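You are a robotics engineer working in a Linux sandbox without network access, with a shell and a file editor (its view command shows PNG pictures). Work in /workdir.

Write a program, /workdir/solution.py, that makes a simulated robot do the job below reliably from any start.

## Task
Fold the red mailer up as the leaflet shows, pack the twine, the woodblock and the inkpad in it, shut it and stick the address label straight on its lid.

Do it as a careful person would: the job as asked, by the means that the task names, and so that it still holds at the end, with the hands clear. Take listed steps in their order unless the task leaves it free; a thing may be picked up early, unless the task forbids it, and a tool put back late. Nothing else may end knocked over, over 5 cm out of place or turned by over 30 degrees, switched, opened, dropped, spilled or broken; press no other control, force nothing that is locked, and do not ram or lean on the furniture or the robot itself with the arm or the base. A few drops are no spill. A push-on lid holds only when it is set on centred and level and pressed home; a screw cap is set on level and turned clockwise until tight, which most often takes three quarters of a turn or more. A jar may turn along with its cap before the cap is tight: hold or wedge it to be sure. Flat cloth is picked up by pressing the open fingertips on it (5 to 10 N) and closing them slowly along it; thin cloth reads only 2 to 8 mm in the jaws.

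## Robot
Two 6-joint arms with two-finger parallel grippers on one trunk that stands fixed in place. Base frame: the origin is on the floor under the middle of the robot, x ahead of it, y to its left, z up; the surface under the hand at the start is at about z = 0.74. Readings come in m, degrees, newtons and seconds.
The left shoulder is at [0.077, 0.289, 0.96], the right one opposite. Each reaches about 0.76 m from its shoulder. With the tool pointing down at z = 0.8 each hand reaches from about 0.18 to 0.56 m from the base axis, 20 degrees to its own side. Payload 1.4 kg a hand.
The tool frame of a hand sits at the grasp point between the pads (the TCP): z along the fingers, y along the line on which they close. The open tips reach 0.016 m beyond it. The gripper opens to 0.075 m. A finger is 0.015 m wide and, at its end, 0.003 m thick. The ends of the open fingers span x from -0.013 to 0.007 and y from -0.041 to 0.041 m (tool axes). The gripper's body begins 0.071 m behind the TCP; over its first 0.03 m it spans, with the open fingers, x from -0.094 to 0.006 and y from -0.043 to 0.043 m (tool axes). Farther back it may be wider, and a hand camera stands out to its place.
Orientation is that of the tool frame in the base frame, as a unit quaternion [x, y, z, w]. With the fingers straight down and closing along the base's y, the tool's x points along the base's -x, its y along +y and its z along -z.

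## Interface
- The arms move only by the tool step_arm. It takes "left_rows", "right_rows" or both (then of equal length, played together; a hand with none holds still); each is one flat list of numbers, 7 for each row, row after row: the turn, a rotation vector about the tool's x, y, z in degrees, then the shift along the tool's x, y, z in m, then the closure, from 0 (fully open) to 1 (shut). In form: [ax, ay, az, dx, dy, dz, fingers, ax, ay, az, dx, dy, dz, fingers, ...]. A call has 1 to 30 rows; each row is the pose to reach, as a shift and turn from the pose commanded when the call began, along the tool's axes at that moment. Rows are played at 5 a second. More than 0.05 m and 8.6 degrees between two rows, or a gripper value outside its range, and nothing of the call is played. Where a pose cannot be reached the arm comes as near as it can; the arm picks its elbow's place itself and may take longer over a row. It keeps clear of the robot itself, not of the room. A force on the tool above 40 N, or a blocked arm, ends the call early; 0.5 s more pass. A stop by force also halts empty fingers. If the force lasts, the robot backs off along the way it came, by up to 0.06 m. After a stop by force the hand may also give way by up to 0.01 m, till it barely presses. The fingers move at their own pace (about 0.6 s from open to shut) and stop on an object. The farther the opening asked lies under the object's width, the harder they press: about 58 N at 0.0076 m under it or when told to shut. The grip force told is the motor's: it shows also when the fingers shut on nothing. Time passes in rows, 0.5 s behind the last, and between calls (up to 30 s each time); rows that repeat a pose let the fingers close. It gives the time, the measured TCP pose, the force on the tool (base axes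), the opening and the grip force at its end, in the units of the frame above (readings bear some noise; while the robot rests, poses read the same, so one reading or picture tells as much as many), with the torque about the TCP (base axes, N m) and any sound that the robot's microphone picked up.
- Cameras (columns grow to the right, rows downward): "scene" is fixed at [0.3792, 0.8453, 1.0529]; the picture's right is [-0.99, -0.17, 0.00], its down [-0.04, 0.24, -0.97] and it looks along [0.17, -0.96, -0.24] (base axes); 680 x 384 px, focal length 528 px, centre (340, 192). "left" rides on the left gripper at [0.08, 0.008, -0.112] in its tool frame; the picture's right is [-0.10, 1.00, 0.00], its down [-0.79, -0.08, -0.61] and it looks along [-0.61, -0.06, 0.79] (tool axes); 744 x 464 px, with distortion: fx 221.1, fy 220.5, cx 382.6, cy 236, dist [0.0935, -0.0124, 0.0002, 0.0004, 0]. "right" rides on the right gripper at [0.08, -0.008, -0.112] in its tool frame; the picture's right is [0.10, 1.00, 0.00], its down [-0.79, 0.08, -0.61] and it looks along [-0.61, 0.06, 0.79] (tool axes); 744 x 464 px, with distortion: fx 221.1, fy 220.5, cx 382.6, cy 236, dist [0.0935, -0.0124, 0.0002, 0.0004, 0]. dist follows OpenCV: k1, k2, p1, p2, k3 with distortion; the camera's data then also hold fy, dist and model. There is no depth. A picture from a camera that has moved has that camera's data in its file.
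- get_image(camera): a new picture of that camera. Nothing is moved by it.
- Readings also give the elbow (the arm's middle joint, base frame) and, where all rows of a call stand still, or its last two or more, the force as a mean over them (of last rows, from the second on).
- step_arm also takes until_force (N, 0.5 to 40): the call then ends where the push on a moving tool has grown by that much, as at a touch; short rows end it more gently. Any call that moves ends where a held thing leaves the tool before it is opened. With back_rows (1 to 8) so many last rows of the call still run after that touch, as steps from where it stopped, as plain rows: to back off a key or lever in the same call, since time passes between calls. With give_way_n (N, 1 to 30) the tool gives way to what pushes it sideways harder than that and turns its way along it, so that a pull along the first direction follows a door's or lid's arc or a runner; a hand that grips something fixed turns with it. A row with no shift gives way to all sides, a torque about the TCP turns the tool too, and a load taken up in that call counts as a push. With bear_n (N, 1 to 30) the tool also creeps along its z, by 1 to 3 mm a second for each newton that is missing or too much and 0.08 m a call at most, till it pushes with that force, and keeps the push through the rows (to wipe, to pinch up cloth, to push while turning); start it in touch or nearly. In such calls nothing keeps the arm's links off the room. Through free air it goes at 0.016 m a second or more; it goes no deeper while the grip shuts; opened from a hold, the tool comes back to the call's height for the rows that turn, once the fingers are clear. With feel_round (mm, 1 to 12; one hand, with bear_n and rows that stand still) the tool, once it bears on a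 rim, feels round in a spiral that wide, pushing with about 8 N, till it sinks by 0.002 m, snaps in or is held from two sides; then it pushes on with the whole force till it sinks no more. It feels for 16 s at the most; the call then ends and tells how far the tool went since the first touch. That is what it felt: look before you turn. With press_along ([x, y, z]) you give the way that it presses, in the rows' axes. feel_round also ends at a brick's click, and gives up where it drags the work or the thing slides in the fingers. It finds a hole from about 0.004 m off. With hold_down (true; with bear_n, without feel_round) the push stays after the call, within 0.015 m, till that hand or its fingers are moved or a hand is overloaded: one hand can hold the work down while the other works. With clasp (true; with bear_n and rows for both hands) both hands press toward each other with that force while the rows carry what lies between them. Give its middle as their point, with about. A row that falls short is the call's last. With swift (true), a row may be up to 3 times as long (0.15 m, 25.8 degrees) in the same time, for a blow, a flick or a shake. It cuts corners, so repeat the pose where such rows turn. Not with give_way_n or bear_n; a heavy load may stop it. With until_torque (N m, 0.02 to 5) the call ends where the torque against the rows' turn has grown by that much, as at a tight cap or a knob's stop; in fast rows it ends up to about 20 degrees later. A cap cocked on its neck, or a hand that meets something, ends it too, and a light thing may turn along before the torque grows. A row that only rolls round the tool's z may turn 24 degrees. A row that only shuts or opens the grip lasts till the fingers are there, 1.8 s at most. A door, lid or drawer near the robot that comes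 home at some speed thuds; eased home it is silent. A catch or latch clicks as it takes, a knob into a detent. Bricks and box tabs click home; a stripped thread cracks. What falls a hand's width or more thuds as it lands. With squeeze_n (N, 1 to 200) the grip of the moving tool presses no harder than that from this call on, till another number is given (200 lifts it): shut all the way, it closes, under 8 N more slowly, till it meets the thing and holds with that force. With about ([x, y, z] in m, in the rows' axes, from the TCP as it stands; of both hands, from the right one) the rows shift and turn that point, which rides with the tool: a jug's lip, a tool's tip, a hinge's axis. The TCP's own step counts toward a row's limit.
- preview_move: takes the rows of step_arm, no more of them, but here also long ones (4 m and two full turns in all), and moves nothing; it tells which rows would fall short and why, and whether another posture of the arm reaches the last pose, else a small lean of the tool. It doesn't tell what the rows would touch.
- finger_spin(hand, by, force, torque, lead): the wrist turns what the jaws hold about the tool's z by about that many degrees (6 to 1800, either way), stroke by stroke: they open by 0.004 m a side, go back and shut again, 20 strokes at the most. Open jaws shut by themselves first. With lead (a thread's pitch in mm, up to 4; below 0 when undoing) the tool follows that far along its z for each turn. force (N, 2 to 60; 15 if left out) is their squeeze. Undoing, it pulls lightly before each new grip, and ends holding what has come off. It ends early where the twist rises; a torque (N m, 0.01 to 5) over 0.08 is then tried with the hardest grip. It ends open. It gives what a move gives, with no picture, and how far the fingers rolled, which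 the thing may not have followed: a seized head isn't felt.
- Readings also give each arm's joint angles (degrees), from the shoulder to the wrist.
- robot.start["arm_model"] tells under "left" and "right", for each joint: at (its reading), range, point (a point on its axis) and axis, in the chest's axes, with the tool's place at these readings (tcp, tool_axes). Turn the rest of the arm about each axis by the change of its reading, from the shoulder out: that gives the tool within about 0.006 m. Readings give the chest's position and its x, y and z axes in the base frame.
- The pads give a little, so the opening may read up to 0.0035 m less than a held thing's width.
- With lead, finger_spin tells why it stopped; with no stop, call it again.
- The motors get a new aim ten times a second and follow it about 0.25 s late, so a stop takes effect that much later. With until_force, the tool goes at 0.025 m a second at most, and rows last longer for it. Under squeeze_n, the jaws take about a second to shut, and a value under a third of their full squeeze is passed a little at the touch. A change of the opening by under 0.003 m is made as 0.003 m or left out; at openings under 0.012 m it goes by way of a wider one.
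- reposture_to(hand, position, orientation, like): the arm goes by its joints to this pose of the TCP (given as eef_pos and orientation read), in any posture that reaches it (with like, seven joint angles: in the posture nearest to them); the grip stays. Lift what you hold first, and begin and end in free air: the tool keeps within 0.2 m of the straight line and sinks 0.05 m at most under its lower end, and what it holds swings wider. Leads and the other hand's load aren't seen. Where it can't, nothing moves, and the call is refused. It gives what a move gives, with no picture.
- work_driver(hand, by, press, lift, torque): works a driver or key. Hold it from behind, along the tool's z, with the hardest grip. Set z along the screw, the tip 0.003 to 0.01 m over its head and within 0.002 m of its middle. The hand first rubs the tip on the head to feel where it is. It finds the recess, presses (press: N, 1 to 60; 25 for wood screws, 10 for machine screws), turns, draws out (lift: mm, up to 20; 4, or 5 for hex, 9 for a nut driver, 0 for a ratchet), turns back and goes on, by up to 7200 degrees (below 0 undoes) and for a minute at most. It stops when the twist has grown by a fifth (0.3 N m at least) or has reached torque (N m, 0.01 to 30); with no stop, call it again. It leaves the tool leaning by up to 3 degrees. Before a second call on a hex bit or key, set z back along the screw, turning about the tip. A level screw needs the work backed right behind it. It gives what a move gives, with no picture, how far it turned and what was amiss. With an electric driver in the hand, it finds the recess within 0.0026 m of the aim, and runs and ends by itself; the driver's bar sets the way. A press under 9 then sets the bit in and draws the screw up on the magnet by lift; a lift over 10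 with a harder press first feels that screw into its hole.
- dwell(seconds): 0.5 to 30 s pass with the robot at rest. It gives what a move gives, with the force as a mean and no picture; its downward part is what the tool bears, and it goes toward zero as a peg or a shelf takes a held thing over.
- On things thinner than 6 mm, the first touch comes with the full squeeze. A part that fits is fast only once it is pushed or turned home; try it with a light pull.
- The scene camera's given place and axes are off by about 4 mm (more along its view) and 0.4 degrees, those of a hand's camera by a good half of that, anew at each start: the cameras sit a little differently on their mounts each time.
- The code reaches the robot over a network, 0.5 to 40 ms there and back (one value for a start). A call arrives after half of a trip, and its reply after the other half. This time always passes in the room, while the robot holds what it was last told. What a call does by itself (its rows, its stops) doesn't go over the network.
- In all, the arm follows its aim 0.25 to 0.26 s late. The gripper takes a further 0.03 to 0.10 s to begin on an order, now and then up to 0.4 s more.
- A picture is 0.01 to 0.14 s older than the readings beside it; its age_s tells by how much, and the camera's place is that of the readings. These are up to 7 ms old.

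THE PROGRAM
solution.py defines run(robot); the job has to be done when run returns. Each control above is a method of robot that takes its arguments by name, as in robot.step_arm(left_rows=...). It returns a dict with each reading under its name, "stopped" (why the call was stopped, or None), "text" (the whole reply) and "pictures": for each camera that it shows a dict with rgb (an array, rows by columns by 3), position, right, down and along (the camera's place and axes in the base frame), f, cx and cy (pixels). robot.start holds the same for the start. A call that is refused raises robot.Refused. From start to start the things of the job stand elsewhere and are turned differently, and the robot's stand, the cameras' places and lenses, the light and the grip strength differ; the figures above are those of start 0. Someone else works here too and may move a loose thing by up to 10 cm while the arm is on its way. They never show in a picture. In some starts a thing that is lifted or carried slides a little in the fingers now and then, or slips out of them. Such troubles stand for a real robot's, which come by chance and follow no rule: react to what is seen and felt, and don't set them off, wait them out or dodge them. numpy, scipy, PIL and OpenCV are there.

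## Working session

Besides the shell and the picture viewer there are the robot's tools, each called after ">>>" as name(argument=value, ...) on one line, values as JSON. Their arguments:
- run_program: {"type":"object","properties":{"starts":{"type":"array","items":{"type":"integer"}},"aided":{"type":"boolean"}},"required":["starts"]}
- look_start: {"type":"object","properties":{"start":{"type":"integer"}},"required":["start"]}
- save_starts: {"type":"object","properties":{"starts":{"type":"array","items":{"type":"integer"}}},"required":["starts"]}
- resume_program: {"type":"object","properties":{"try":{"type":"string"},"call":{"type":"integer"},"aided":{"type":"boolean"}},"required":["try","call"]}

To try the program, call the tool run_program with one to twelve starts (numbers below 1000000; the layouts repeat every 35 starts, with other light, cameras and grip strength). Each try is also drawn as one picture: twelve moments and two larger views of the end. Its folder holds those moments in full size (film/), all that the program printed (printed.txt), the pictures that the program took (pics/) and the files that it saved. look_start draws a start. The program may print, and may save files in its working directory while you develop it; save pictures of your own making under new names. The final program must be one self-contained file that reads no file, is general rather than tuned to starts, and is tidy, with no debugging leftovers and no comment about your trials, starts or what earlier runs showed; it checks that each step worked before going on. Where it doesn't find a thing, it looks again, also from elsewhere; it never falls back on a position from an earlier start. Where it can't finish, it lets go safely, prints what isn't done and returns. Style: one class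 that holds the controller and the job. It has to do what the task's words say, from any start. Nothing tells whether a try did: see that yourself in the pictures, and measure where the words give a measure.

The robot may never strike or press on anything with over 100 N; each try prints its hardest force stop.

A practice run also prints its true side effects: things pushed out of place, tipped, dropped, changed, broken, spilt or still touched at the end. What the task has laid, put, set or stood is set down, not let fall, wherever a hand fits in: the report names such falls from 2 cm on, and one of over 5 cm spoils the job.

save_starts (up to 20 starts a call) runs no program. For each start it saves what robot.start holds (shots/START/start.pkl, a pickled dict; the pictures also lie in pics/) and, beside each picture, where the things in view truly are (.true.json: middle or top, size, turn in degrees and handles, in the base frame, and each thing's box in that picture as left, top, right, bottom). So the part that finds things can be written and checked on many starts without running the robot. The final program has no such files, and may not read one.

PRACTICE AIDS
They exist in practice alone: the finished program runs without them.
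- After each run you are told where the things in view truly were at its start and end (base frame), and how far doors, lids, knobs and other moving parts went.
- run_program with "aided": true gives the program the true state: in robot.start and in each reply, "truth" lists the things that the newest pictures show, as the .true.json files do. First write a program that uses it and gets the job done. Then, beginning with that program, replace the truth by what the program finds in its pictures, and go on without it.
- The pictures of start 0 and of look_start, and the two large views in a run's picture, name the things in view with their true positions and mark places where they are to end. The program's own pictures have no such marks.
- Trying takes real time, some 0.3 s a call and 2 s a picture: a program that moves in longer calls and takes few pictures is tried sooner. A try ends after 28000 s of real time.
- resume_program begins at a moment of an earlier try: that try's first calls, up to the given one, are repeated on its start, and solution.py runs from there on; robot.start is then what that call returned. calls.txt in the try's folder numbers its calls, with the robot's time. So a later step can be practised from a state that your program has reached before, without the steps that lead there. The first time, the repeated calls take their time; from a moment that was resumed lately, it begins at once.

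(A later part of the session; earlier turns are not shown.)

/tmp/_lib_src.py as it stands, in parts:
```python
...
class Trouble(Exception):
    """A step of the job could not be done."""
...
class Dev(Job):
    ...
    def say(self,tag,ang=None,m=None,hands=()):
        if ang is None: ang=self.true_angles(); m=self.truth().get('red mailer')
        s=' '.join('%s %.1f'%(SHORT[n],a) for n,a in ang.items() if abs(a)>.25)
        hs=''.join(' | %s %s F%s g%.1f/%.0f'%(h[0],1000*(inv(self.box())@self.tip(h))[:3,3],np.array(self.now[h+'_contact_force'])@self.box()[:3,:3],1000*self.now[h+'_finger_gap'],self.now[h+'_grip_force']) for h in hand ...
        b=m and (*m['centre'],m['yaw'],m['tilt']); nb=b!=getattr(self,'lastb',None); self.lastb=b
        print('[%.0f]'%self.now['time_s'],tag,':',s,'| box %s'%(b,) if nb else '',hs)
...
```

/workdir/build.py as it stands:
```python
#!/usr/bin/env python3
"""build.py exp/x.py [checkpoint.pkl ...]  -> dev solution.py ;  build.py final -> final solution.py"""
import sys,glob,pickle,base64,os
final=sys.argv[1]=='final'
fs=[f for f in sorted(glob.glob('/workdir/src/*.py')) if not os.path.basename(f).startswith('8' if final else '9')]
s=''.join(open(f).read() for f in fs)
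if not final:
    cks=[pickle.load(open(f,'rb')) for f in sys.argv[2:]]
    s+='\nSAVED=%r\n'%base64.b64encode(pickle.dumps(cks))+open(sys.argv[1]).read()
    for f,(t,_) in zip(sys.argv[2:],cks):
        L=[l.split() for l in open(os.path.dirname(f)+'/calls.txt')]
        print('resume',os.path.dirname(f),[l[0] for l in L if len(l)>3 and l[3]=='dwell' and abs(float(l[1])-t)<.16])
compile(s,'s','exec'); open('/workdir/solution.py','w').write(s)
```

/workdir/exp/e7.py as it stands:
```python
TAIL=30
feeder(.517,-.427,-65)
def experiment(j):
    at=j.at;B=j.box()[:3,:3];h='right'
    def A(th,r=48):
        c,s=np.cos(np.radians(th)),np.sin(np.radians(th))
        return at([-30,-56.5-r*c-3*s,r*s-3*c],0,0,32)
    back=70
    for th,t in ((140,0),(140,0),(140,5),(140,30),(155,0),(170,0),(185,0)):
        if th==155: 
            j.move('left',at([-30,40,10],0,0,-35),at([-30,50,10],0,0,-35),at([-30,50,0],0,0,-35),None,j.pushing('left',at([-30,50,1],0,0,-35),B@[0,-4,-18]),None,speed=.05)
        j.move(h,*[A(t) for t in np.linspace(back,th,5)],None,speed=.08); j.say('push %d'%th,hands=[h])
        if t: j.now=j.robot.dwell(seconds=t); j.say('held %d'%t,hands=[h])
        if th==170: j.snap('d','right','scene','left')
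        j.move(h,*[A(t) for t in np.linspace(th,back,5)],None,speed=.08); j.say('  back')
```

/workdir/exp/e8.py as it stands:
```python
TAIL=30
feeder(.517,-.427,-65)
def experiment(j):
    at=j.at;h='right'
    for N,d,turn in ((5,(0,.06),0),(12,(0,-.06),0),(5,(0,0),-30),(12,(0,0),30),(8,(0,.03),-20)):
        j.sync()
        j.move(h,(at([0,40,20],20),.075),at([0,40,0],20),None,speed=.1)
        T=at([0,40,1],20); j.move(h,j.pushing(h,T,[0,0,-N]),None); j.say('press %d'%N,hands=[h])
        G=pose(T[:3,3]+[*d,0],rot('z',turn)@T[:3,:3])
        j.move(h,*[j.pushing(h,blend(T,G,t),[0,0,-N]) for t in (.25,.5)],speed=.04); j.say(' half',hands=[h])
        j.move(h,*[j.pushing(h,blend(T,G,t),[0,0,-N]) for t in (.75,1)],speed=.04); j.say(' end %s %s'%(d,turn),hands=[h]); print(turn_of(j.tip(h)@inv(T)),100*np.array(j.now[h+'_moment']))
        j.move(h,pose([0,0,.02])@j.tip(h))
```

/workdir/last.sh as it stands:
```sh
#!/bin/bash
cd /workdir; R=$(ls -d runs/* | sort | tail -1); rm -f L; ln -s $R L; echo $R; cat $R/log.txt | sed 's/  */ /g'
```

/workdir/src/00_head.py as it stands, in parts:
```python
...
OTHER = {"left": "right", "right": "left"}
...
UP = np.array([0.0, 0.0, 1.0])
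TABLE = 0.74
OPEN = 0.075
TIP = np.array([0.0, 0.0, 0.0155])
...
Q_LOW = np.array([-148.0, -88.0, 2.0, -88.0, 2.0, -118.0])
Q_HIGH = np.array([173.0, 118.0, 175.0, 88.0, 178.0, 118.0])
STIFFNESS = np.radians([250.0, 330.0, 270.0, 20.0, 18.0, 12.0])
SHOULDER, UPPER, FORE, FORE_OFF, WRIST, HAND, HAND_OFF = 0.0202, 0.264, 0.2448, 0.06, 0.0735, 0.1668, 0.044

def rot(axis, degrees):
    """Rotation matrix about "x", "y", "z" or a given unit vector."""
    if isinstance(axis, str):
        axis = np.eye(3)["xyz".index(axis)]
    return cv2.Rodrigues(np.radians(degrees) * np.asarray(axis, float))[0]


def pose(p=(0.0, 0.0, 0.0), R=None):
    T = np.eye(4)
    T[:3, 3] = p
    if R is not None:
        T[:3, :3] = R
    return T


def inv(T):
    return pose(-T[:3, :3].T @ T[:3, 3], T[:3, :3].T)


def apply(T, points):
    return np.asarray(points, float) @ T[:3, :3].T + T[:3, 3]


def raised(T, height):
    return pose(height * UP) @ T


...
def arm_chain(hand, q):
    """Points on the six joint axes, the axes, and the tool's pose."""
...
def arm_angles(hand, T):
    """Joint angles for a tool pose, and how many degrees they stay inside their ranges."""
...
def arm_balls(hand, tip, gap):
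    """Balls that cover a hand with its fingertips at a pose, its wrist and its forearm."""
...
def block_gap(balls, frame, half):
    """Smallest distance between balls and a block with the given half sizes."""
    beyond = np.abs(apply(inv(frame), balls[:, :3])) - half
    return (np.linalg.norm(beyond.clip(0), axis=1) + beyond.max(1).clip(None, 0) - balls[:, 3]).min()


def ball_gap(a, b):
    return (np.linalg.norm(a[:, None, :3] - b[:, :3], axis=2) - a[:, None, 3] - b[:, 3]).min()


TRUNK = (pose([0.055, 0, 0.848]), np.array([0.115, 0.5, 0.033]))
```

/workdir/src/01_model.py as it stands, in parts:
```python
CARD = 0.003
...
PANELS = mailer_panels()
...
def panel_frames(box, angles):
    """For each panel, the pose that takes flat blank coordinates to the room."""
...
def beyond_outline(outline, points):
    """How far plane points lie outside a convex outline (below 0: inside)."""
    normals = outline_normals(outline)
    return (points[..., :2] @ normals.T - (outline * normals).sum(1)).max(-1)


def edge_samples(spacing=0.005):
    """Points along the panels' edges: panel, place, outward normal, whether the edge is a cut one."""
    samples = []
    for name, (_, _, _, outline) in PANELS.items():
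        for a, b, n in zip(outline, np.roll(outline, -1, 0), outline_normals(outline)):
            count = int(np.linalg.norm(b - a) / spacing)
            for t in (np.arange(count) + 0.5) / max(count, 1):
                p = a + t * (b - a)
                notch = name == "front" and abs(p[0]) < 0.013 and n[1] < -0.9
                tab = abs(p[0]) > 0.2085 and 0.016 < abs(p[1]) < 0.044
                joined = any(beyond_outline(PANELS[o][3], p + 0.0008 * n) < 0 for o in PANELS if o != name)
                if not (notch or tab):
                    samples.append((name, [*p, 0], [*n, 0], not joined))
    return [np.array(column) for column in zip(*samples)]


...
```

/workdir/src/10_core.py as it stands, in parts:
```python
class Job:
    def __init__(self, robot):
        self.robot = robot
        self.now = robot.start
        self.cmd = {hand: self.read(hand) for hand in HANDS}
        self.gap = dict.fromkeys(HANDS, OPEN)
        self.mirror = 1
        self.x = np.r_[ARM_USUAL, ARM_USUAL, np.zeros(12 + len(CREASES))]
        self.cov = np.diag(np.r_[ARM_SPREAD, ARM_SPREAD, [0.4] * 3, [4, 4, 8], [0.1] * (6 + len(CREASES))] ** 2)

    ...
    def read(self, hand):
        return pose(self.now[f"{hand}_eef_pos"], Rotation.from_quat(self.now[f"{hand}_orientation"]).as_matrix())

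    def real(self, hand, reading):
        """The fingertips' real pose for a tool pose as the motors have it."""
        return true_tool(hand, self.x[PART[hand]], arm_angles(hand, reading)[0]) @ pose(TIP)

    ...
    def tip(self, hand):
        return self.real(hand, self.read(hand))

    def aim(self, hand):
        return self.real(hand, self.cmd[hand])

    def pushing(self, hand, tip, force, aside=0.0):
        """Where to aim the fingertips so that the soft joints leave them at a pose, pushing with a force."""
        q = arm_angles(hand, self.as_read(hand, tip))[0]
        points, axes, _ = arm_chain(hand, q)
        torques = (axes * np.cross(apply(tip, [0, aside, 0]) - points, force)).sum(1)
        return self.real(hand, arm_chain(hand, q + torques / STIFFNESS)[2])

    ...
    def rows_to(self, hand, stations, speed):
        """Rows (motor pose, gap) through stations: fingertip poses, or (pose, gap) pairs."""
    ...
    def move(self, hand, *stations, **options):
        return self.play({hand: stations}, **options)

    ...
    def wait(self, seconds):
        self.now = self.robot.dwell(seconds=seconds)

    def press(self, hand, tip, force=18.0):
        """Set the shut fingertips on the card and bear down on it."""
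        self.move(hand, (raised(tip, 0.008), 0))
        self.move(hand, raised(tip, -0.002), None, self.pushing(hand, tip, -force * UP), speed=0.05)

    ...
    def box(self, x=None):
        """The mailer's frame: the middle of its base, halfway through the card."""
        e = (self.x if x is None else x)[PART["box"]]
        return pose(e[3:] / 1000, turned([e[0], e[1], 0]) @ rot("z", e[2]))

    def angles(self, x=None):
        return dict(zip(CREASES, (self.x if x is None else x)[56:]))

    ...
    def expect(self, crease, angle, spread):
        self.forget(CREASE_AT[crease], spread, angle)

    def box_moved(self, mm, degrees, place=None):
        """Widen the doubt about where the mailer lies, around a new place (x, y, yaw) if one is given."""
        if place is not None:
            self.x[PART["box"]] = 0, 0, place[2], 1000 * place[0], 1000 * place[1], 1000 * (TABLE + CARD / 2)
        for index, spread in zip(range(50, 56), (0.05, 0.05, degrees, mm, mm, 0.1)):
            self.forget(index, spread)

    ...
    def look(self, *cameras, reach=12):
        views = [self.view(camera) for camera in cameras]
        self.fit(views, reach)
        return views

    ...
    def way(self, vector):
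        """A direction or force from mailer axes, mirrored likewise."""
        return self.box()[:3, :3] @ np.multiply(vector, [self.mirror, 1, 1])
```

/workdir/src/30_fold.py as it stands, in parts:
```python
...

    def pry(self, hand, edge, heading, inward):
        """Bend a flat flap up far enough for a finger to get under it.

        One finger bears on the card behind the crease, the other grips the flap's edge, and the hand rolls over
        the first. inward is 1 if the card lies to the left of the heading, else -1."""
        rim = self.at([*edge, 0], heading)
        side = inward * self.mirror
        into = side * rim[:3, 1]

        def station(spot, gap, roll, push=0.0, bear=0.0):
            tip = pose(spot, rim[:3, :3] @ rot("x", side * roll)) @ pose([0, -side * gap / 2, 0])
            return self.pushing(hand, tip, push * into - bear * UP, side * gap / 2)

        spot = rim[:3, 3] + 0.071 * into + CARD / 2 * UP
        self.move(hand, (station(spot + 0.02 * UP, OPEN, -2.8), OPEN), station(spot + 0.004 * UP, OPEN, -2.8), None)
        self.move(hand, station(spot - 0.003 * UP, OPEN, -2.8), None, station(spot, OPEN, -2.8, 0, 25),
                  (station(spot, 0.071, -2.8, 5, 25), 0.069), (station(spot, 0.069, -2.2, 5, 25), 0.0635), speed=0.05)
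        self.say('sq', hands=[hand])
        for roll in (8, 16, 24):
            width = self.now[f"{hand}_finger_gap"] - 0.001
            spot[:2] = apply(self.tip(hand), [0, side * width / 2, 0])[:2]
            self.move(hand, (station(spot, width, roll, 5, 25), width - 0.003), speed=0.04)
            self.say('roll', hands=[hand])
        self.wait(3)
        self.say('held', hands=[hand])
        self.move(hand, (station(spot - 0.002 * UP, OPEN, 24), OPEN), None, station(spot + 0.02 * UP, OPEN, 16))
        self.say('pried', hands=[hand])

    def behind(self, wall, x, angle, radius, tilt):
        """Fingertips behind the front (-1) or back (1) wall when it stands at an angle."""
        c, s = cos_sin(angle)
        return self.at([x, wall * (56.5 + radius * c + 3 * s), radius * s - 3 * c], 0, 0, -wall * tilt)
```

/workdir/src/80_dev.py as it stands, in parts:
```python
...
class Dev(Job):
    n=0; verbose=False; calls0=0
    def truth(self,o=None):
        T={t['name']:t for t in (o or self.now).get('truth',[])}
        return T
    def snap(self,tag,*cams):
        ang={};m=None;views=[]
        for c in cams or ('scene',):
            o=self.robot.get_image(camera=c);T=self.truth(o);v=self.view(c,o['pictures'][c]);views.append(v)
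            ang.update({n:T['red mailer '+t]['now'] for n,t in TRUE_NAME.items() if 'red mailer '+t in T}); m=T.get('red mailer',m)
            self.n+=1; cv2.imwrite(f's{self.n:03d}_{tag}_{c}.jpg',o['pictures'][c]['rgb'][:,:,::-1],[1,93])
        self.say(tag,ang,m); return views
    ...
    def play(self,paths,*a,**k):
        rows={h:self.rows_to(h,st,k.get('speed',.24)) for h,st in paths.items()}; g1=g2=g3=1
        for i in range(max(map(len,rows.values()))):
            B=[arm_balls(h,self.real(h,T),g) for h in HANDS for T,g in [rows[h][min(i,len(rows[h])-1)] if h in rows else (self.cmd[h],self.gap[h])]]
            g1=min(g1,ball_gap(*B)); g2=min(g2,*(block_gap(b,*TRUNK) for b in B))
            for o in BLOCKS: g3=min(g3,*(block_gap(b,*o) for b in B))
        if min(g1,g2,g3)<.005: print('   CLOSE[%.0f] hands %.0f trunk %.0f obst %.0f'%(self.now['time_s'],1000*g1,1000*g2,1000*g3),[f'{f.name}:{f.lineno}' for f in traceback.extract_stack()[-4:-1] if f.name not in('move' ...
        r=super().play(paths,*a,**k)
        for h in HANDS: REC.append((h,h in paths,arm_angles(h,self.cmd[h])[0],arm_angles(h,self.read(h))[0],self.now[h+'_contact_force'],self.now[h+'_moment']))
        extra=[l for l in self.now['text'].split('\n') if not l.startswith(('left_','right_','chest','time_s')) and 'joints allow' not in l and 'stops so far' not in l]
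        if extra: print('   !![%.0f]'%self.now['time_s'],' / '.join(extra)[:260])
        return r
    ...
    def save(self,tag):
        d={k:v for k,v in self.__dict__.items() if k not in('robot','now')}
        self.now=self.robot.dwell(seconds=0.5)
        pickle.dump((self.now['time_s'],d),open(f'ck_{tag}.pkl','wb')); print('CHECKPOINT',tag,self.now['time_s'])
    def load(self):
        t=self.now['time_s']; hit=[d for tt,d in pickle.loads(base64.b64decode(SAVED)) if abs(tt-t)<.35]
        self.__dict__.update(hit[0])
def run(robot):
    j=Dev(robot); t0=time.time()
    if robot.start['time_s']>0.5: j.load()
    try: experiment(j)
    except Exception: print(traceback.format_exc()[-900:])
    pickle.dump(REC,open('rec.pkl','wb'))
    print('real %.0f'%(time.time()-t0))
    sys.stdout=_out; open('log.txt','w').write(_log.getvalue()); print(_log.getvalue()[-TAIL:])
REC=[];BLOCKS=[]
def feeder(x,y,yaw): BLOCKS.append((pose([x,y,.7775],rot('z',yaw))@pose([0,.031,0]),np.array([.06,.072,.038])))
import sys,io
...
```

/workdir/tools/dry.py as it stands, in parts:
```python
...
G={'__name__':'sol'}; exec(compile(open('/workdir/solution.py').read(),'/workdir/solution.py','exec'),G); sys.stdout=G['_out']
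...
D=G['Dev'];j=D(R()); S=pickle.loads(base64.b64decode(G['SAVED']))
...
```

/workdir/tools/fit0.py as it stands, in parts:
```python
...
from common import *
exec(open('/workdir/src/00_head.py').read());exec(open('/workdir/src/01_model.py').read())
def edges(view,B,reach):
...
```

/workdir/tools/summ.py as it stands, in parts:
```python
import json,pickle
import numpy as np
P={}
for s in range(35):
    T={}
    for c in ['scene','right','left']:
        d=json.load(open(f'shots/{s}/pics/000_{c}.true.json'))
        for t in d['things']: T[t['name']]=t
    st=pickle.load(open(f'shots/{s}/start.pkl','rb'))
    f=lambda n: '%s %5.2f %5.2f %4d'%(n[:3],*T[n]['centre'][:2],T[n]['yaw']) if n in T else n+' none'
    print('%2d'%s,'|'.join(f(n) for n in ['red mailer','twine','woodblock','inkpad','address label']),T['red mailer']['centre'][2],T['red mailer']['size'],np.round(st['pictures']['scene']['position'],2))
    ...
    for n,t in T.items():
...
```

View /workdir/runs/025_start18/film.png

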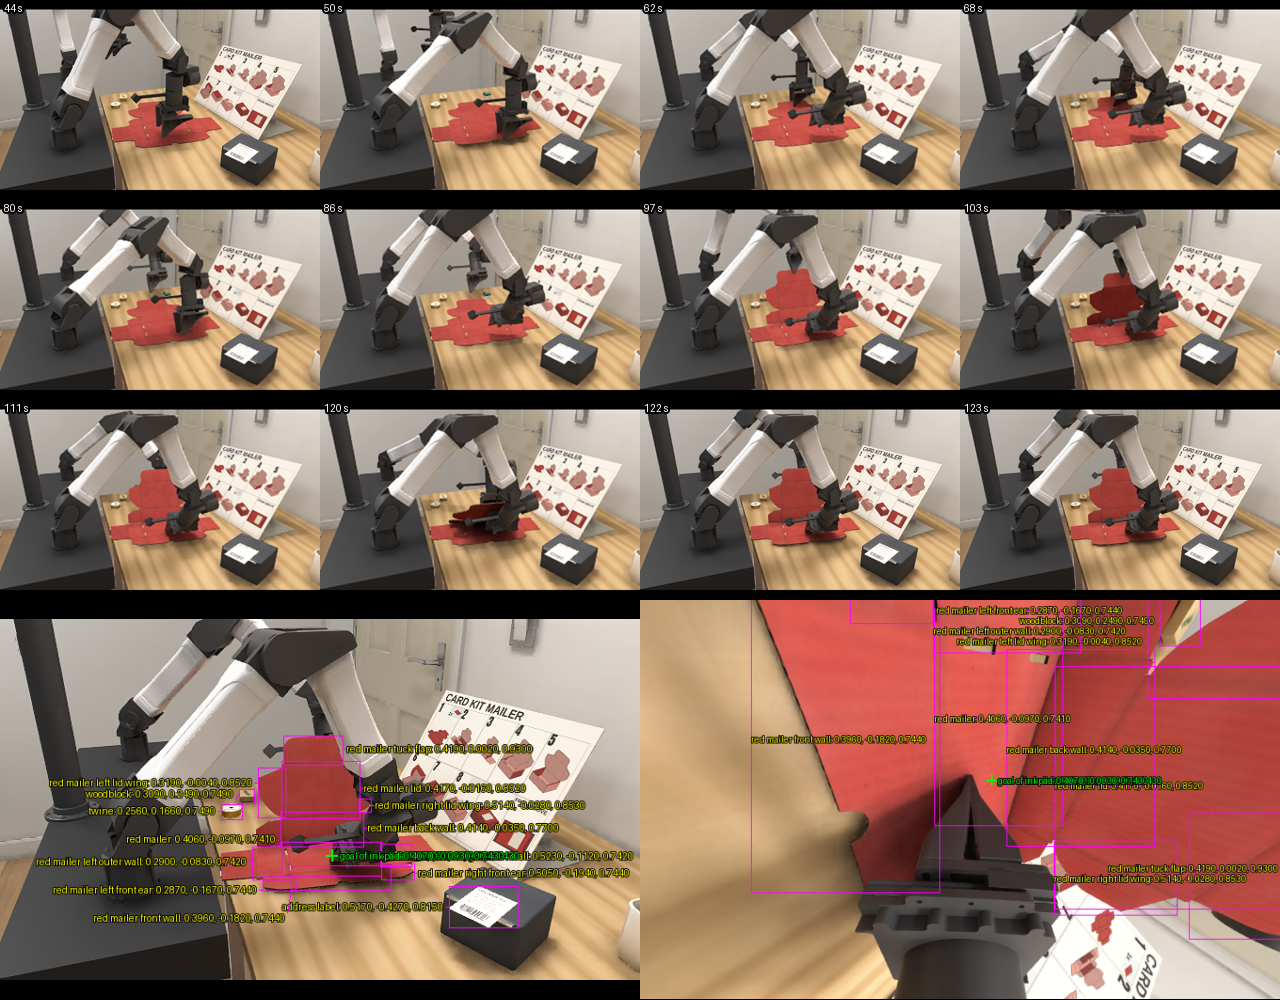

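View /workdir/start0/pics/000_left.png

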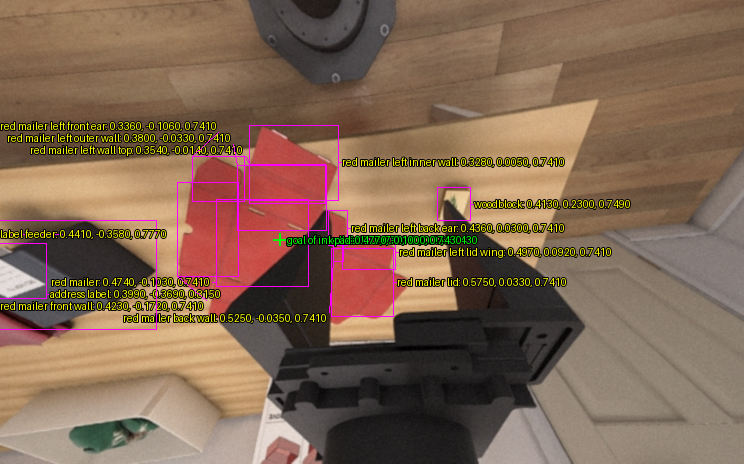

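```bash
cd /workdir && cat tools/dry.py tools/sheet.py; python3 tools/summ.py | head -40; cat L/calls.txt | tail -3
```

```text
"""Kinematic dry run of solution.py (no pictures): reach and self collision only."""
import sys,pickle,numpy as np,base64
G={'__name__':'sol'}; exec(compile(open('/workdir/solution.py').read(),'/workdir/solution.py','exec'),G); sys.stdout=G['_out']
class R:
    def __init__(s): s.start=pickle.load(open('/workdir/shots/25/start.pkl','rb')); s.t=0
    def step_arm(s,**k):
        s.t+=len(k.get('left_rows') or k.get('right_rows'))/35+.5; return dict(s.start,time_s=s.t,text='time_s')
    def dwell(s,seconds): return dict(s.start,time_s=s.t)
D=G['Dev'];j=D(R()); S=pickle.loads(base64.b64decode(G['SAVED']))
if S: j.robot.t,d=S[0]; j.__dict__.update(d)
D.truth=lambda s,o=None:{'red mailer':dict(centre=[.436,0,.741],yaw=-109)};D.view=lambda *a:0
D.read=lambda s,h:s.cmd[h]; D.sync=D.snap=D.look=D.say=D.save=D.fit=lambda *a,**k:[]
import traceback,collections
D.true_angles=lambda s:collections.defaultdict(lambda:45.)
_rt=G['Job'].rows_to
def rt(s,h,st,sp):
    try: return _rt(s,h,st,sp)
    except G['Trouble']:
        T=[x[0] if isinstance(x,tuple) else x for x in st]; T=[t for t in T if t is not None]
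        msg='REACH %s %s %s'%(h,[(G['arm_angles'](h,s.as_read(h,t))[0].round()) for t in T],[f.line for f in traceback.extract_stack() if f.name not in('move','play','rt','<module>','<dictcomp>')][-1][:70])
        if msg!=getattr(s,'lastmsg',0): print(msg)
        s.lastmsg=msg
        return [(s.as_read(h,T[-1]) if T else s.cmd[h],s.gap[h])]
G['Job'].rows_to=rt
G['experiment'](j); print('dry ok',j.robot.t)
import sys
from PIL import Image, ImageDraw
# usage: sheet.py out cols scale files...
out,cols,sc=sys.argv[1],int(sys.argv[2]),float(sys.argv[3]); fs=sys.argv[4:]
ims=[]
for f in fs:
    crop=None
    if ':' in f: f,c=f.split(':'); crop=[int(x) for x in c.split(',')]
    m=Image.open(f).convert('RGB')
    if crop: m=m.crop(crop)
    m=m.resize((int(m.width*sc),int(m.height*sc)),Image.LANCZOS)
    ImageDraw.Draw(m).text((3,3),f.split('/')[-1],fill=(0,255,0))
    ims.append(m)
w=max(m.width for m in ims);h=max(m.height for m in ims)
W=Image.new('RGB',(w*cols,h*((len(ims)+cols-1)//cols)))
for i,m in enumerate(ims): W.paste(m,((i%cols)*w,(i//cols)*h))
W.save(out,quality=92)
 0 red  0.47 -0.10  -37|twi  0.67  0.29   90|woo  0.41  0.23  170|ink  0.56  0.28  117|add  0.40 -0.37  -76 0.741 [0.176, 0.113, 0.003] [0.38 0.85 1.05]
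 1 red  0.52 -0.02   70|twi  0.35  0.20 -174|woo  0.51  0.26  132|ink  0.31  0.29  155|add  0.38 -0.31 -119 0.741 [0.176, 0.113, 0.003] [0.21 0.87 1.15]
 2 red  0.36 -0.05  -87|twi  0.53  0.30   71|woo  0.65  0.16 -138|ink  0.42  0.22  -46|add  0.48 -0.29 -107 0.741 [0.176, 0.113, 0.003] [0.27 0.84 1.06]
 3 red  0.36 -0.12  -93|twi  0.27  0.15 -117|woo  0.40  0.21  101|ink  0.56  0.12   58|add  0.49 -0.40  -98 0.741 [0.176, 0.113, 0.003] [ 0.54 -0.95  1.07]
 4 red  0.32 -0.04  -15|twi  0.48  0.33 -108|woo  0.35  0.34 -159|ink  0.57  0.11  -79|add  0.25 -0.39  -96 0.741 [0.176, 0.113, 0.003] [ 0.24 -1.02  1.1 ]
 5 red  0.47 -0.14  129|twi  0.43  0.23  -64|woo  0.54  0.14  140|ink  0.38  0.13  113|add  0.59 -0.44  -78 0.741 [0.176, 0.113, 0.003] [-0.23 -1.12  1.12]
 6 red  0.38 -0.02  124|twi  0.59  0.32  -79|woo  0.35  0.27   63|ink  0.46  0.26 -124|add  0.30 -0.33 -124 0.741 [0.176, 0.113, 0.003] [-0.09 -1.1   1.38]
 7 red  0.52 -0.20   38|twi  0.71  0.09  -27|woo  0.55  0.24   62|ink  0.65  0.21   66|add  0.68 -0.42 -129 0.741 [0.176, 0.113, 0.003] [-0.   -0.77  1.06]
 8 red  0.47 -0.07 -114|twi  0.41  0.15  -34|woo  0.57  0.28 -128|ink  0.77  0.21  106|add  0.65 -0.36  -66 0.741 [0.176, 0.113, 0.003] [ 0.32 -0.83  1.23]
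 9 red  0.55 -0.07  115|twi  0.73  0.19  -88|woo  0.60  0.17   47|ink  0.40  0.17  -62|add  0.44 -0.44 -129 0.741 [0.176, 0.113, 0.003] [-0.01 -0.79  1.22]
10 red  0.48 -0.07 -125|twi  0.46  0.28   -7|woo  0.43  0.14  -48|ink  0.56  0.20   75|add  0.40 -0.32 -127 0.741 [0.176, 0.113, 0.003] [-0.14 -1.01  1.3 ]
11 red  0.48 -0.04  -52|twi  0.27  0.21  -70|woo  0.45  0.23  -10|ink  0.25  0.02   88|add  0.50 -0.40 -128 0.741 [0.176, 0.113, 0.003] [0.03 0.74 1.2 ]
12 red  0.38 -0.04  157|twi  0.50  0.13 -179|woo  0.33  0.23    2|ink  0.48  0.21  -24|add  0.51 -0.40 -116 0.741 [0.176, 0.113, 0.003] [0.13 1.04 1.14]
13 red  0.29 -0.14 -119|twi  0.54 -0.02 -108|woo  0.37  0.11   52|ink  0.44  0.08  -92|add  0.35 -0.44 -123 0.741 [0.176, 0.113, 0.003] [0.27 0.95 1.24]
14 red  0.48 -0.16  -60|twi  0.35  0.14   -9|woo  0.58  0.11  179|ink  0.51  0.10  143|add  0.41 -0.54  -88 0.741 [0.176, 0.113, 0.003] [-0.03 -0.93  1.22]
15 red  0.33 -0.11  -71|twi  0.54  0.23    7|woo  0.22  0.21  -35|ink  0.41  0.17 -168|add  0.36 -0.44  -98 0.741 [0.176, 0.113, 0.003] [ 0.32 -1.01  1.07]
16 red  0.42 -0.11 -118|twi  0.29  0.22   23|woo  0.37  0.16  -63|ink  0.47  0.18 -129|add  0.56 -0.45  -78 0.741 [0.176, 0.113, 0.003] [ 0.2  -0.93  1.18]
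17 red  0.49 -0.11  107|twi  0.34  0.07  -17|woo  0.42  0.19  118|ink  0.58  0.11 -151|add  0.43 -0.41 -119 0.741 [0.176, 0.113, 0.003] [ 0.24 -0.86  1.22]
18 red  0.41 -0.10   -5|twi  0.26  0.17  -22|woo  0.31  0.25   77|ink  0.53  0.23  -88|add  0.52 -0.43  -65 0.741 [0.176, 0.113, 0.003] [ 0.11 -0.91  1.22]
19 red  0.28 -0.03  -83|twi  0.47  0.23   43|woo  0.22  0.26  157|ink  0.59  0.17  124|add  0.44 -0.32  -82 0.741 [0.176, 0.113, 0.003] [0.33 0.8  1.11]
20 red  0.34 -0.21  -93|twi  0.48  0.13 -164|woo  0.26  0.13  -42|ink  0.42  0.07  165|add  0.24 -0.47 -110 0.741 [0.176, 0.113, 0.003] [ 0.09 -1.03  1.08]
21 red  0.37 -0.09   70|twi  0.55  0.15 -103|woo  0.33  0.17   78|ink  0.58  0.23  177|add  0.52 -0.39  -55 0.741 [0.176, 0.113, 0.003] [0.27 0.93 1.07]
22 red  0.47 -0.12   -4|twi  0.61  0.22    1|woo  0.33  0.16  -15|ink  0.36  0.24   68|add  0.46 -0.44  -90 0.741 [0.176, 0.113, 0.003] [-0.01  0.66  1.21]
23 red  0.37 -0.07 -170|twi  0.34  0.20  -93|woo  0.48  0.18  -18|ink  0.45  0.29  175|add  0.44 -0.41  -72 0.741 [0.176, 0.113, 0.003] [0.04 0.93 1.08]
24 red  0.41  0.14 -126|twi  0.35  0.36 -175|woo  0.44  0.34   27|ink  0.65  0.29  146|add  0.33 -0.22 -119 0.741 [0.176, 0.113, 0.003] [-0.04  0.77  1.27]
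25 red  0.44  0.00 -109|twi  0.38  0.25 -106|woo  0.51  0.27    9|ink  0.49  0.34  -96|add  0.41 -0.37  -74 0.741 [0.176, 0.113, 0.003] [ 0.2  -0.81  1.31]
26 red  0.42  0.08  -61|twi  0.22  0.31  142|woo  0.43  0.37   90|ink  0.43  0.29  -20|add  0.51 -0.26  -63 0.741 [0.176, 0.113, 0.003] [ 0.14 -1.17  1.13]
27 red  0.38  0.08 -177|twi  0.58  0.36  -31|woo  0.51  0.27   25|ink  0.39  0.37   90|add  0.35 -0.31  -83 0.741 [0.176, 0.113, 0.003] [-0.03  0.76  1.21]
28 red  0.44 -0.16  -82|twi  0.63  0.04  131|woo  0.48  0.13  166|ink  0.36  0.18 -108|add  0.54 -0.39 -119 0.741 [0.176, 0.113, 0.003] [ 0.23 -0.94  1.29]
29 red  0.41  0.03  -65|twi  0.32  0.32 -155|woo  0.56  0.35 -114|ink  0.40  0.29 -105|add  0.40 -0.34  -68 0.741 [0.176, 0.113, 0.003] [0.18 0.87 1.12]
30 red  0.47 -0.10  160|twi  0.61  0.22  -46|woo  0.30  0.09 -105|ink  0.46  0.08  -74|add  0.60 -0.32  -93 0.741 [0.176, 0.113, 0.003] [ 0.   -1.08  1.29]
31 red  0.37 -0.04 -108|twi  0.28  0.30  108|woo  0.55  0.12  161|ink  0.64  0.29  -36|add  0.45 -0.35  -50 0.741 [0.176, 0.113, 0.003] [ 0.2  -0.86  1.09]
32 red  0.44 -0.08  -82|twi  0.58  0.24 -139|woo  0.38  0.23  100|ink  0.50  0.16 -128|add  0.56 -0.47  -79 0.741 [0.176, 0.113, 0.003] [0.51 1.28 1.31]
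33 red  0.28 -0.24 -103|twi  0.42  0.03   81|woo  0.30  0.05   85|ink  0.48 -0.09 -172|add  0.08 -0.59 -140 0.741 [0.176, 0.113, 0.003] [0.56 0.72 1.14]
34 red  0.52 -0.22  -36|twi  0.47  0.08 -114|woo  0.34  0.05   92|ink  0.40  0.14 -178|add  0.32 -0.52  -77 0.741 [0.176, 0.113, 0.003] [-0.05 -0.95  1.12]
red mailer back wall 33 [-0.0002  0.0856 -0.0002  0.0564  1.0006  0.0014  0.      0.      0.     90.      0.      0.741   0.741 ] -0.0
red mailer front wall 23 [ 0.     -0.0852 -0.     -0.0566 -1.0003 -0.0021  0.      0.      0.     90.      0.      0.741   0.741 ] 0.0
red mailer left back ear 21 [-0.1102  0.0838 -0.0851  0.0859 -0.002   1.001  -0.1297  0.0799  0.     90.      0.      0.741   0.741 ] 0.0
red mailer left front ear 23 [-0.1096 -0.0845 -0.0848 -0.0864 -0.0028  1.0005 -0.1292 -0.0806  0.     90.      0.      0.741   0.741 ] -0.0
red mailer left inner wall 17 [-0.1818 -0.0005 -0.1532 -0.0004 -0.0019  1.001  -0.2024 -0.0004  0.     90.      0.      0.741   0.741 ] 0.0
96 121.9 s get_image
97 121.9 s get_image
98 122.9 s dwell
```

```bash
cd /workdir && python3 - <<'E'
import re
s=open('src/00_head.py').read()
s=s.replace('''    """Smallest distance between balls and a block with the given half sizes."""
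    beyond = np.abs(apply(inv(frame), balls[:, :3])) - half
    return (np.linalg.norm(beyond.clip(0), axis=1) + beyond.max(1).clip(None, 0) - balls[:, 3]).min()
''','''    """Distance from each ball to a block with the given half sizes."""
    beyond = np.abs(apply(inv(frame), balls[..., :3])) - half
    return np.linalg.norm(beyond.clip(0), axis=-1) + beyond.max(-1).clip(None, 0) - balls[..., 3]
''')
s=s.replace('''    return (np.linalg.norm(a[:, None, :3] - b[:, :3], axis=2) - a[:, None, 3] - b[:, 3]).min()
''','''    return (np.linalg.norm(a[..., None, :3] - b[:, :3], axis=-1) - b[:, 3]).min(-1) - a[..., 3]
''')
open('src/00_head.py','w').write(s)
s=open('src/01_model.py').read()
s=s.replace('''def edge_samples(''','''def panel_gap(balls, name, frame):
    local = apply(inv(frame), balls[..., :3])
    return np.hypot(beyond_outline(PANELS[name][3], local).clip(0), local[..., 2]) - balls[..., 3] - CARD / 2


def edge_samples(''')
open('src/01_model.py','w').write(s)
s=open('src/10_core.py').read()
s=s.replace('''        self.mirror = 1
''','''        self.mirror = 1
        self.blocks = {"trunk": TRUNK}
''')
s=s.replace('''    def press(self''','''    def gaps(self, hand, balls):
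        """For each obstacle, its distance from each of an arm's balls."""
        other = OTHER[hand]
        gaps = {name: block_gap(balls, *block) for name, block in self.blocks.items()}
        gaps.update({name: panel_gap(balls, name, T) for name, T in panel_frames(self.box(), self.angles()).items()})
        gaps["arm"] = ball_gap(balls, arm_balls(other, self.tip(other), self.gap[other]))
        gaps["table"] = balls[..., 2] - balls[..., 3] - TABLE
        return gaps

    def clearance(self, hand, tips, gap):
        balls = np.array([arm_balls(hand, tip, gap) for tip in tips])
        return np.min(list(self.gaps(hand, balls).values()), axis=0).min(1)

    def route(self, hand, goal, gap):
        """Fingertip poses along a short way to a goal that keeps clear of all that is known."""
        ends = [self.aim(hand), goal]
        first, last = (arm_angles(hand, T @ pose(-TIP))[0] for T in ends)
        at_ends = self.clearance(hand, ends, gap)

        def trace(*knots):
            steps = [a + t * (b - a) for a, b in zip(knots, knots[1:])
                     for t in np.linspace(0, 1, int(np.abs((b - a) * JOINT_LEVER).sum() / 2) + 2)[1:]]
            tips = np.array([arm_chain(hand, q)[2] @ pose(TIP) for q in steps])
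            needed = np.min([np.minimum(c + 0.15 * np.linalg.norm(tips[:, :3, 3] - T[:3, 3], axis=1), 0.025)
                             for c, T in zip(at_ends, ends)], axis=0)
            return tips if (self.clearance(hand, tips, gap) > needed - 0.003).all() else None

        rng = np.random.default_rng(0)
        ways = [[first, last]]
        for spread in np.linspace(0.03, 1, 700):
            shares = np.sort(rng.uniform(-0.2, 1.2, rng.integers(1, 3))).clip(0, 1)
            vias = [first + t * (last - first) + spread * rng.normal([0, -20, 0, 0, 0, 0], 25) for t in shares]
            ways.append([first, *np.clip(vias, Q_LOW + [9, 9, 30, 9, 9, 9], Q_HIGH - 9), last])
        for knots in sorted(ways, key=lambda way: np.linalg.norm(np.diff(way, axis=0) * JOINT_LEVER, axis=1).sum()):
            if len(knots) == 2 or self.clearance(hand, [arm_chain(hand, q)[2] @ pose(TIP) for q in knots[1:-1]],
                                                 gap).min() > min(*at_ends, 0.025):
                tips = trace(*knots)
                if tips is not None:
                    return [*tips[1:-1:2], goal]
        raise Trouble(f"there is no free way for the {hand} hand")

    def go(self, hand, goal, gap=0.0):
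        """Travel through free air."""
        self.move(hand, *[(tip, gap) for tip in self.route(hand, goal, max(gap, self.gap[hand]))])

    def press(self''')
s=s.replace("        self.move(hand, (raised(tip, 0.008), 0))\n","        self.go(hand, raised(tip, 0.012))\n")
open('src/10_core.py','w').write(s)
s=open('src/00_head.py').read()
s=s.replace("SHOULDER, UPPER","JOINT_LEVER = np.array([0.45, 0.4, 0.4, 0.25, 0.2, 0.2])\nSHOULDER, UPPER")
open('src/00_head.py','w').write(s)
s=open('src/80_dev.py').read()
a=s.index("        rows={h:self.rows_to"); b=s.index("        r=super().play")
s=s[:a]+'''        for h,st in paths.items():
            B=np.array([arm_balls(h,self.real(h,T),g) for T,g in self.rows_to(h,st,k.get('speed',.24))]); B=B[:,B[0,:,3]>.0115]
            near={n:round(1000*g.min()) for n,g in self.gaps(h,B).items() if g.min()<(0 if n in PANELS else .004)}
            if near and self.warn: print('   CLOSE[%.0f]'%self.now['time_s'],h[0],near,[f'{f.name}:{f.lineno}' for f in traceback.extract_stack()[-4:-1] if f.name not in('move','play')][-1:])
'''+s[b:]
s=s.replace("n=0; verbose","warn=False; n=0; verbose")
s=s.replace("        self.__dict__.update(hit[0])\n","        self.__dict__.update(hit[0]); self.blocks.update(BLOCKS)\n")
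s=s.replace("    j=Dev(robot); t0=time.time()\n","    j=Dev(robot); t0=time.time(); j.blocks.update(BLOCKS)\n")
s=s.replace("REC=[];BLOCKS=[]","REC=[];BLOCKS={}").replace("BLOCKS.append((pose([x,y,.7775],rot('z',yaw))@pose([0,.031,0]),np.array([.06,.072,.038])))","BLOCKS['feeder']=(pose([x,y,.7775],rot('z',yaw))@pose([0,.031,0]),np.array([.06,.072,.038]))")
open('src/80_dev.py','w').write(s)
s=open('tools/dry.py').read()
s=s.replace("D.truth=lambda","j.blocks.update(G['BLOCKS']); D.warn=True\nD.truth=lambda")
open('tools/dry.py','w').write(s)
s=open('src/30_fold.py').read()
s=s.replace("def pry(self, hand, edge, heading, inward):","def pry(self, hand, edge, heading, inward, bear=18):").replace(", 25)",", bear)")
s=s.replace("self.move(hand, (station(spot + 0.02 * UP, OPEN, -2.8), OPEN), station(spot + 0.004 * UP, OPEN, -2.8), None)","self.go(hand, station(spot + 0.02 * UP, OPEN, -2.8), OPEN)\n        self.move(hand, station(spot + 0.004 * UP, OPEN, -2.8), None)")
open('src/30_fold.py','w').write(s)
E
cat > exp/e10.py <<'E'
TAIL=30
feeder(.517,-.427,-65)
def experiment(j):
    at=j.at; j.mirror=1; L,F='left','right'
    j.move(F,raised(j.tip(F),.04))
    j.box_moved(4,2); j.expect('front',6,3); j.expect('back',78,5); j.expect('tuck',0,3); j.expect('lid',0,2); j.look(L,F,'scene')
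    print(j.x[50:56],{k:round(v,1) for k,v in j.angles().items() if abs(v)>.5})
    j.pry(F,(35,-113),0,1)
    j.go(F,at([45,-150,40],0,0,32))
    j.box_moved(4,2); j.expect('front',12,5); j.look(L,F)
    print(j.x[50:56],{k:round(v,1) for k,v in j.angles().items() if abs(v)>.5})
    t=time.time(); j.press(L,at([-45,10,2],0,25,0)); print('plan',time.time()-t)
    j.snap('hold','scene')
    j.save('hold')
E
python3 build.py exp/e10.py runs/025_start18/ck_back.pkl && time python3 tools/dry.py; grep -n "32" exp/e8.py exp/e7.py | head
```

```text
resume runs/025_start18 ['98']
[  0.   -0.1  -4.5 407.8 -98.9 741.7] {'front': np.float64(6.0), 'back': np.float64(78.0)}
   CLOSE[130] r {'right wing': -11} ['pry:626']
   CLOSE[132] r {'right wing': -2} ['pry:630']
[  0.   -0.1  -4.5 407.8 -98.9 741.7] {'front': np.float64(12.0), 'back': np.float64(78.0)}
plan 4.386956691741943
dry ok 147.10000000000002
exp/e7.py:7:        return at([-30,-56.5-r*c-3*s,r*s-3*c],0,0,32)
real	0m5.417s
user	0m5.108s
sys	0m0.319s
```

```bash
cd /workdir && cat exp/e7.py; sed -i 's/(35,-113)/(-35,-113)/' exp/e10.py && python3 build.py exp/e10.py runs/025_start18/ck_back.pkl && python3 tools/dry.py
```

```text
TAIL=30
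feeder(.517,-.427,-65)
def experiment(j):
    at=j.at;B=j.box()[:3,:3];h='right'
    def A(th,r=48):
        c,s=np.cos(np.radians(th)),np.sin(np.radians(th))
        return at([-30,-56.5-r*c-3*s,r*s-3*c],0,0,32)
    back=70
    for th,t in ((140,0),(140,0),(140,5),(140,30),(155,0),(170,0),(185,0)):
        if th==155: 
            j.move('left',at([-30,40,10],0,0,-35),at([-30,50,10],0,0,-35),at([-30,50,0],0,0,-35),None,j.pushing('left',at([-30,50,1],0,0,-35),B@[0,-4,-18]),None,speed=.05)
        j.move(h,*[A(t) for t in np.linspace(back,th,5)],None,speed=.08); j.say('push %d'%th,hands=[h])
        if t: j.now=j.robot.dwell(seconds=t); j.say('held %d'%t,hands=[h])
        if th==170: j.snap('d','right','scene','left')
        j.move(h,*[A(t) for t in np.linspace(th,back,5)],None,speed=.08); j.say('  back')
resume runs/025_start18 ['98']
[  0.   -0.1  -4.5 407.8 -98.9 741.7] {'front': np.float64(6.0), 'back': np.float64(78.0)}
   CLOSE[130] r {'lid': -22, 'tuck': -21, 'right wing': -21, 'arm': -2} ['pry:626']
   CLOSE[131] r {'lid': -14, 'tuck': -14, 'right wing': -13} ['pry:630']
[  0.   -0.1  -4.5 407.8 -98.9 741.7] {'front': np.float64(12.0), 'back': np.float64(78.0)}
plan 4.610112190246582
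dry ok 145.9
```

```bash
cd /workdir && sed -i 's/(-35,-113)/(62,-113)/' exp/e10.py && cat >> exp/e10.py <<'E'
    j.move(F,at([45,-128,2],0,0,32),None); j.move(F,at([45,-101,1],0,0,32),speed=.05); j.say('under',hands=[F])
    j.move(F,*[j.behind(-1,45,a,r,32) for a,r in ((25,43),(45,43),(70,44),(95,46),(115,48),(130,48))],speed=.08); j.say('a130',hands=[F])
    T=j.behind(-1,45,142,48,32); j.move(F,j.pushing(F,T,j.way([0,10,-14])),speed=.05); j.wait(4); j.say('held',hands=[F])
    j.snap('front','scene')
    j.move(F,j.behind(-1,45,110,50,32),j.behind(-1,45,65,55,32),speed=.1); j.expect('front',82,4); j.snap('free','scene',L,F)
    j.save('front')
E
python3 build.py exp/e10.py runs/025_start18/ck_back.pkl && python3 tools/dry.py
```

```text
resume runs/025_start18 ['98']
[  0.   -0.1  -4.5 407.8 -98.9 741.7] {'front': np.float64(6.0), 'back': np.float64(78.0)}
[  0.   -0.1  -4.5 407.8 -98.9 741.7] {'front': np.float64(12.0), 'back': np.float64(78.0)}
plan 4.580803871154785
dry ok 154.8
```

>>> resume_program(try="runs/025_start18", call=98, aided=true)

```text
start 18: the program ran to its end; ended at 171 s after 31 calls; force stops 3, the hardest at 40 N; side effects: kit box is still touched; picture: runs/026_start18/film.png
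truly, at the start (base frame, m): red mailer middle [0.412, -0.105, 0.741], turned -5.0 degrees; twine middle [0.256, 0.166, 0.749], turned -22.0 degrees; red mailer inside top [0.412, -0.101, 0.743], turned -5.0 degrees; woodblock middle [0.309, 0.249, 0.749], turned 77.0 degrees; inkpad middle [0.532, 0.226, 0.749], turned -88.0 degrees; address label middle [0.517, -0.427, 0.815], turned -65.0 degrees; red mailer left lid wing middle [0.328, 0.073, 0.741], turned to 0.0 degrees (shut 90.0, open 0.0); red mailer left front ear middle [0.296, -0.18, 0.741], turned to -0.0 degrees (shut 90.0, open 0.0); red mailer front wall middle [0.405, -0.19, 0.741], turned to 0.0 degrees (shut 90.0, open 0.0); red mailer lid middle [0.425, 0.064, 0.741], turned to -0.0 degrees (shut 90.0, open 0.0); red mailer left back ear middle [0.309, -0.012, 0.741], turned to 0.0 degrees (shut 90.0, open 0.0); red mailer left outer wall middle [0.295, -0.095, 0.741], turned to -0.0 degrees (shut 90.0, open 0.0); red mailer tuck flap middle [0.432, 0.144, 0.741], turned to -0.0 degrees (shut 90.0, open 0.0); red mailer left wall top middle [0.262, -0.093, 0.741], turned to 0.0 degrees (shut 90.0, open 0.0); red mailer left inner wall middle [0.231, -0.09, 0.741], turned to 0.0 degrees (shut 90.0, open 0.0); red mailer back wall middle [0.419, -0.019, 0.741], turned to -0.0 degrees (shut 90.0, open 0.0)
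truly, at the end (base frame, m): red mailer middle [0.393, -0.04, 0.741], turned 18.0 degrees; twine middle [0.256, 0.166, 0.749], turned -22.0 degrees; red mailer inside top [0.392, -0.036, 0.743], turned 18.0 degrees; inkpad middle [0.532, 0.226, 0.749], turned -88.0 degrees; address label middle [0.517, -0.427, 0.815], turned -65.0 degrees; red mailer left outer wall middle [0.282, -0.077, 0.742], turned to 0.3 degrees (shut 90.0, open 0.0); red mailer back wall middle [0.373, 0.022, 0.769], turned to 72.0 degrees (shut 90.0, open 0.0); red mailer front wall middle [0.42, -0.121, 0.746], turned to 8.7 degrees (shut 90.0, open 0.0); red mailer left back ear middle [0.269, -0.012, 0.768], turned to -0.7 degrees (shut 90.0, open 0.0); red mailer left front ear middle [0.315, -0.154, 0.746], turned to -0.0 degrees (shut 90.0, open 0.0); red mailer left wall top middle [0.251, -0.087, 0.742], turned to -0.0 degrees (shut 90.0, open 0.0); red mailer left inner wall middle [0.221, -0.097, 0.742], turned to -0.0 degrees (shut 90.0, open 0.0); red mailer lid middle [0.365, 0.047, 0.849], turned to 0.2 degrees (shut 90.0, open 0.0); red mailer left lid wing middle [0.271, 0.016, 0.85], turned to 0.1 degrees (shut 90.0, open 0.0); red mailer right front ear middle [0.524, -0.085, 0.746], turned to 0.5 degrees (shut 90.0, open 0.0); red mailer right outer wall middle [0.505, -0.003, 0.742], turned to 0.0 degrees (shut 90.0, open 0.0)
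truly, parts that move: red mailer left lid wing turns from 90 (shut) to 0 (open) degrees: 0 at the start, 0 to 0.2 on the way, 0.1 at the end; red mailer left front ear turns from 90 (shut) to 0 (open) degrees: -0 at the start, -0 to -0 on the way, -0 at the end; red mailer front wall turns from 90 (shut) to 0 (open) degrees: 0 at the start, 0 to 26.1 on the way, 8.7 at the end; red mailer lid turns from 90 (shut) to 0 (open) degrees: -0 at the start, -2 to 11.3 on the way, 0.2 at the end; red mailer left back ear turns from 90 (shut) to 0 (open) degrees: 0 at the start, -7.5 to 0.5 on the way, -0.7 at the end; red mailer left outer wall turns from 90 (shut) to 0 (open) degrees: -0 at the start, -0 to 0.4 on the way, 0.3 at the end; red mailer tuck flap turns from 90 (shut) to 0 (open) degrees: -0 at the start, -19.8 to 20.2 on the way, 0.5 at the end; red mailer left wall top turns from 90 (shut) to 0 (open) degrees: 0 at the start, 0 to 0 on the way, -0 at the end
HECKPOINT front 170.8
real 80
```

```bash
cd /workdir && ./last.sh; python3 tools/sheet.py view/a.jpg 2 0.9 L/s0*.jpg
```

```text
runs/026_start18
[ 0. -0.1 -7.7 405.7 -101.2 741.7] {'front': np.float64(5.1), 'back': np.float64(77.0)}
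[130] sq : front 5.4 back 76.5 lid -0.5 tuck 0.5 Lbe -0.8 Rfe 0.5 Router 0.6 Rwing 1.1 | box (0.406, -0.098, 0.741, -7.0, 0) | r [ 60.9 -78. -3.6] F[-0.1 -8.2 22.2] g64.7/7
[131] roll : front 16.7 back 76.5 lid -0.5 tuck 0.5 Lbe -0.8 Rfe 0.5 Router 0.6 Rwing 1.0 | r [ 61. -77.1 2.3] F[ 1.1 -7.3 20. ] g63.6/16
[132] roll : front 26.1 back 76.5 lid -0.5 tuck 0.5 Lbe -0.8 Rfe 0.5 Router 0.6 Rwing 1.0 | r [ 61.4 -75.5 6.7] F[ 0.7 -7.2 19.5] g62.8/12
[133] roll : front 7.8 back 75.0 lid -0.4 tuck 0.5 Lbe -0.8 Rfe 0.5 Router 0.4 Rwing 1.0 | box (0.406, -0.095, 0.742, -7.0, 0) | r [ 62.3 -72.9 10.2] F[-0.1 -5.2 16. ] g58.1/0
[137] held : front 7.9 back 75.0 lid -0.4 tuck 0.5 Lbe -0.7 Rfe 0.5 Router 0.4 Rwing 1.0 | box (0.405, -0.095, 0.742, -7.0, 0) | r [ 62.3 -72.7 10.2] F[-1. -5.4 16.5] g58.1/0
[138] pried : front 7.9 back 75.0 lid -0.4 tuck 0.5 Lbe -0.7 Rfe 0.5 Rbe -0.7 Router 0.4 Rwing 1.0 | box (0.405, -0.095, 0.741, -7.0, 0) | r [ 61.6 -79.4 28.2] F[ 5.5 3.6 -2.1] g74.9/0
[ 0. -0.1 -6.6 406.5 -96.6 741.7] {'front': np.float64(10.0), 'back': np.float64(77.2), 'lid': np.float64(-0.7), 'tuck': np.float64(0.6)}
plan 21.384806632995605
[157] hold : front 7.9 back 75.0 lid -0.4 Lbe -0.7 Louter 0.3 Rfe 0.5 
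CHECKPOINT hold 158.2
[160] under : front 7.9 back 75.0 lid -0.4 Lbe -0.7 Louter 0.3 Rfe 0.5 | r [ 42.6 -114.8 -2.1] F[ 1.4 -16.2 16.4] g0.0/39
 !![161] stopped in row 2 (right hand): the force on the tool passed its limit at 40 N (the readings are from after the stop); the commanded pose is now the measured one
[161] a130 : front 10.4 back 73.9 Lbe -0.7 Rfe 0.5 | box (0.405, -0.089, 0.741, -6.0, 0) | r [ 43.4 -112.8 -0.1] F[-0.3 -0.4 2.3] g0.0/0
[168] held : front 25.9 back 72.1 Lbe -0.7 Rfe 0.5 | box (0.393, -0.039, 0.741, 19.0, 0) | r [ 64.7 -26.4 15. ] F[ 3.9 -4.2 -0.1] g0.0/0
[168] front : front 25.9 back 72.1 Lbe -0.7 Rfe 0.5 
[170] free : front 8.7 back 72.0 Lbe -0.7 Louter 0.3 Rfe 0.5 | box (0.393, -0.04, 0.741, 18.0, 0) 
CHECKPOINT front 170.8
real 80
```

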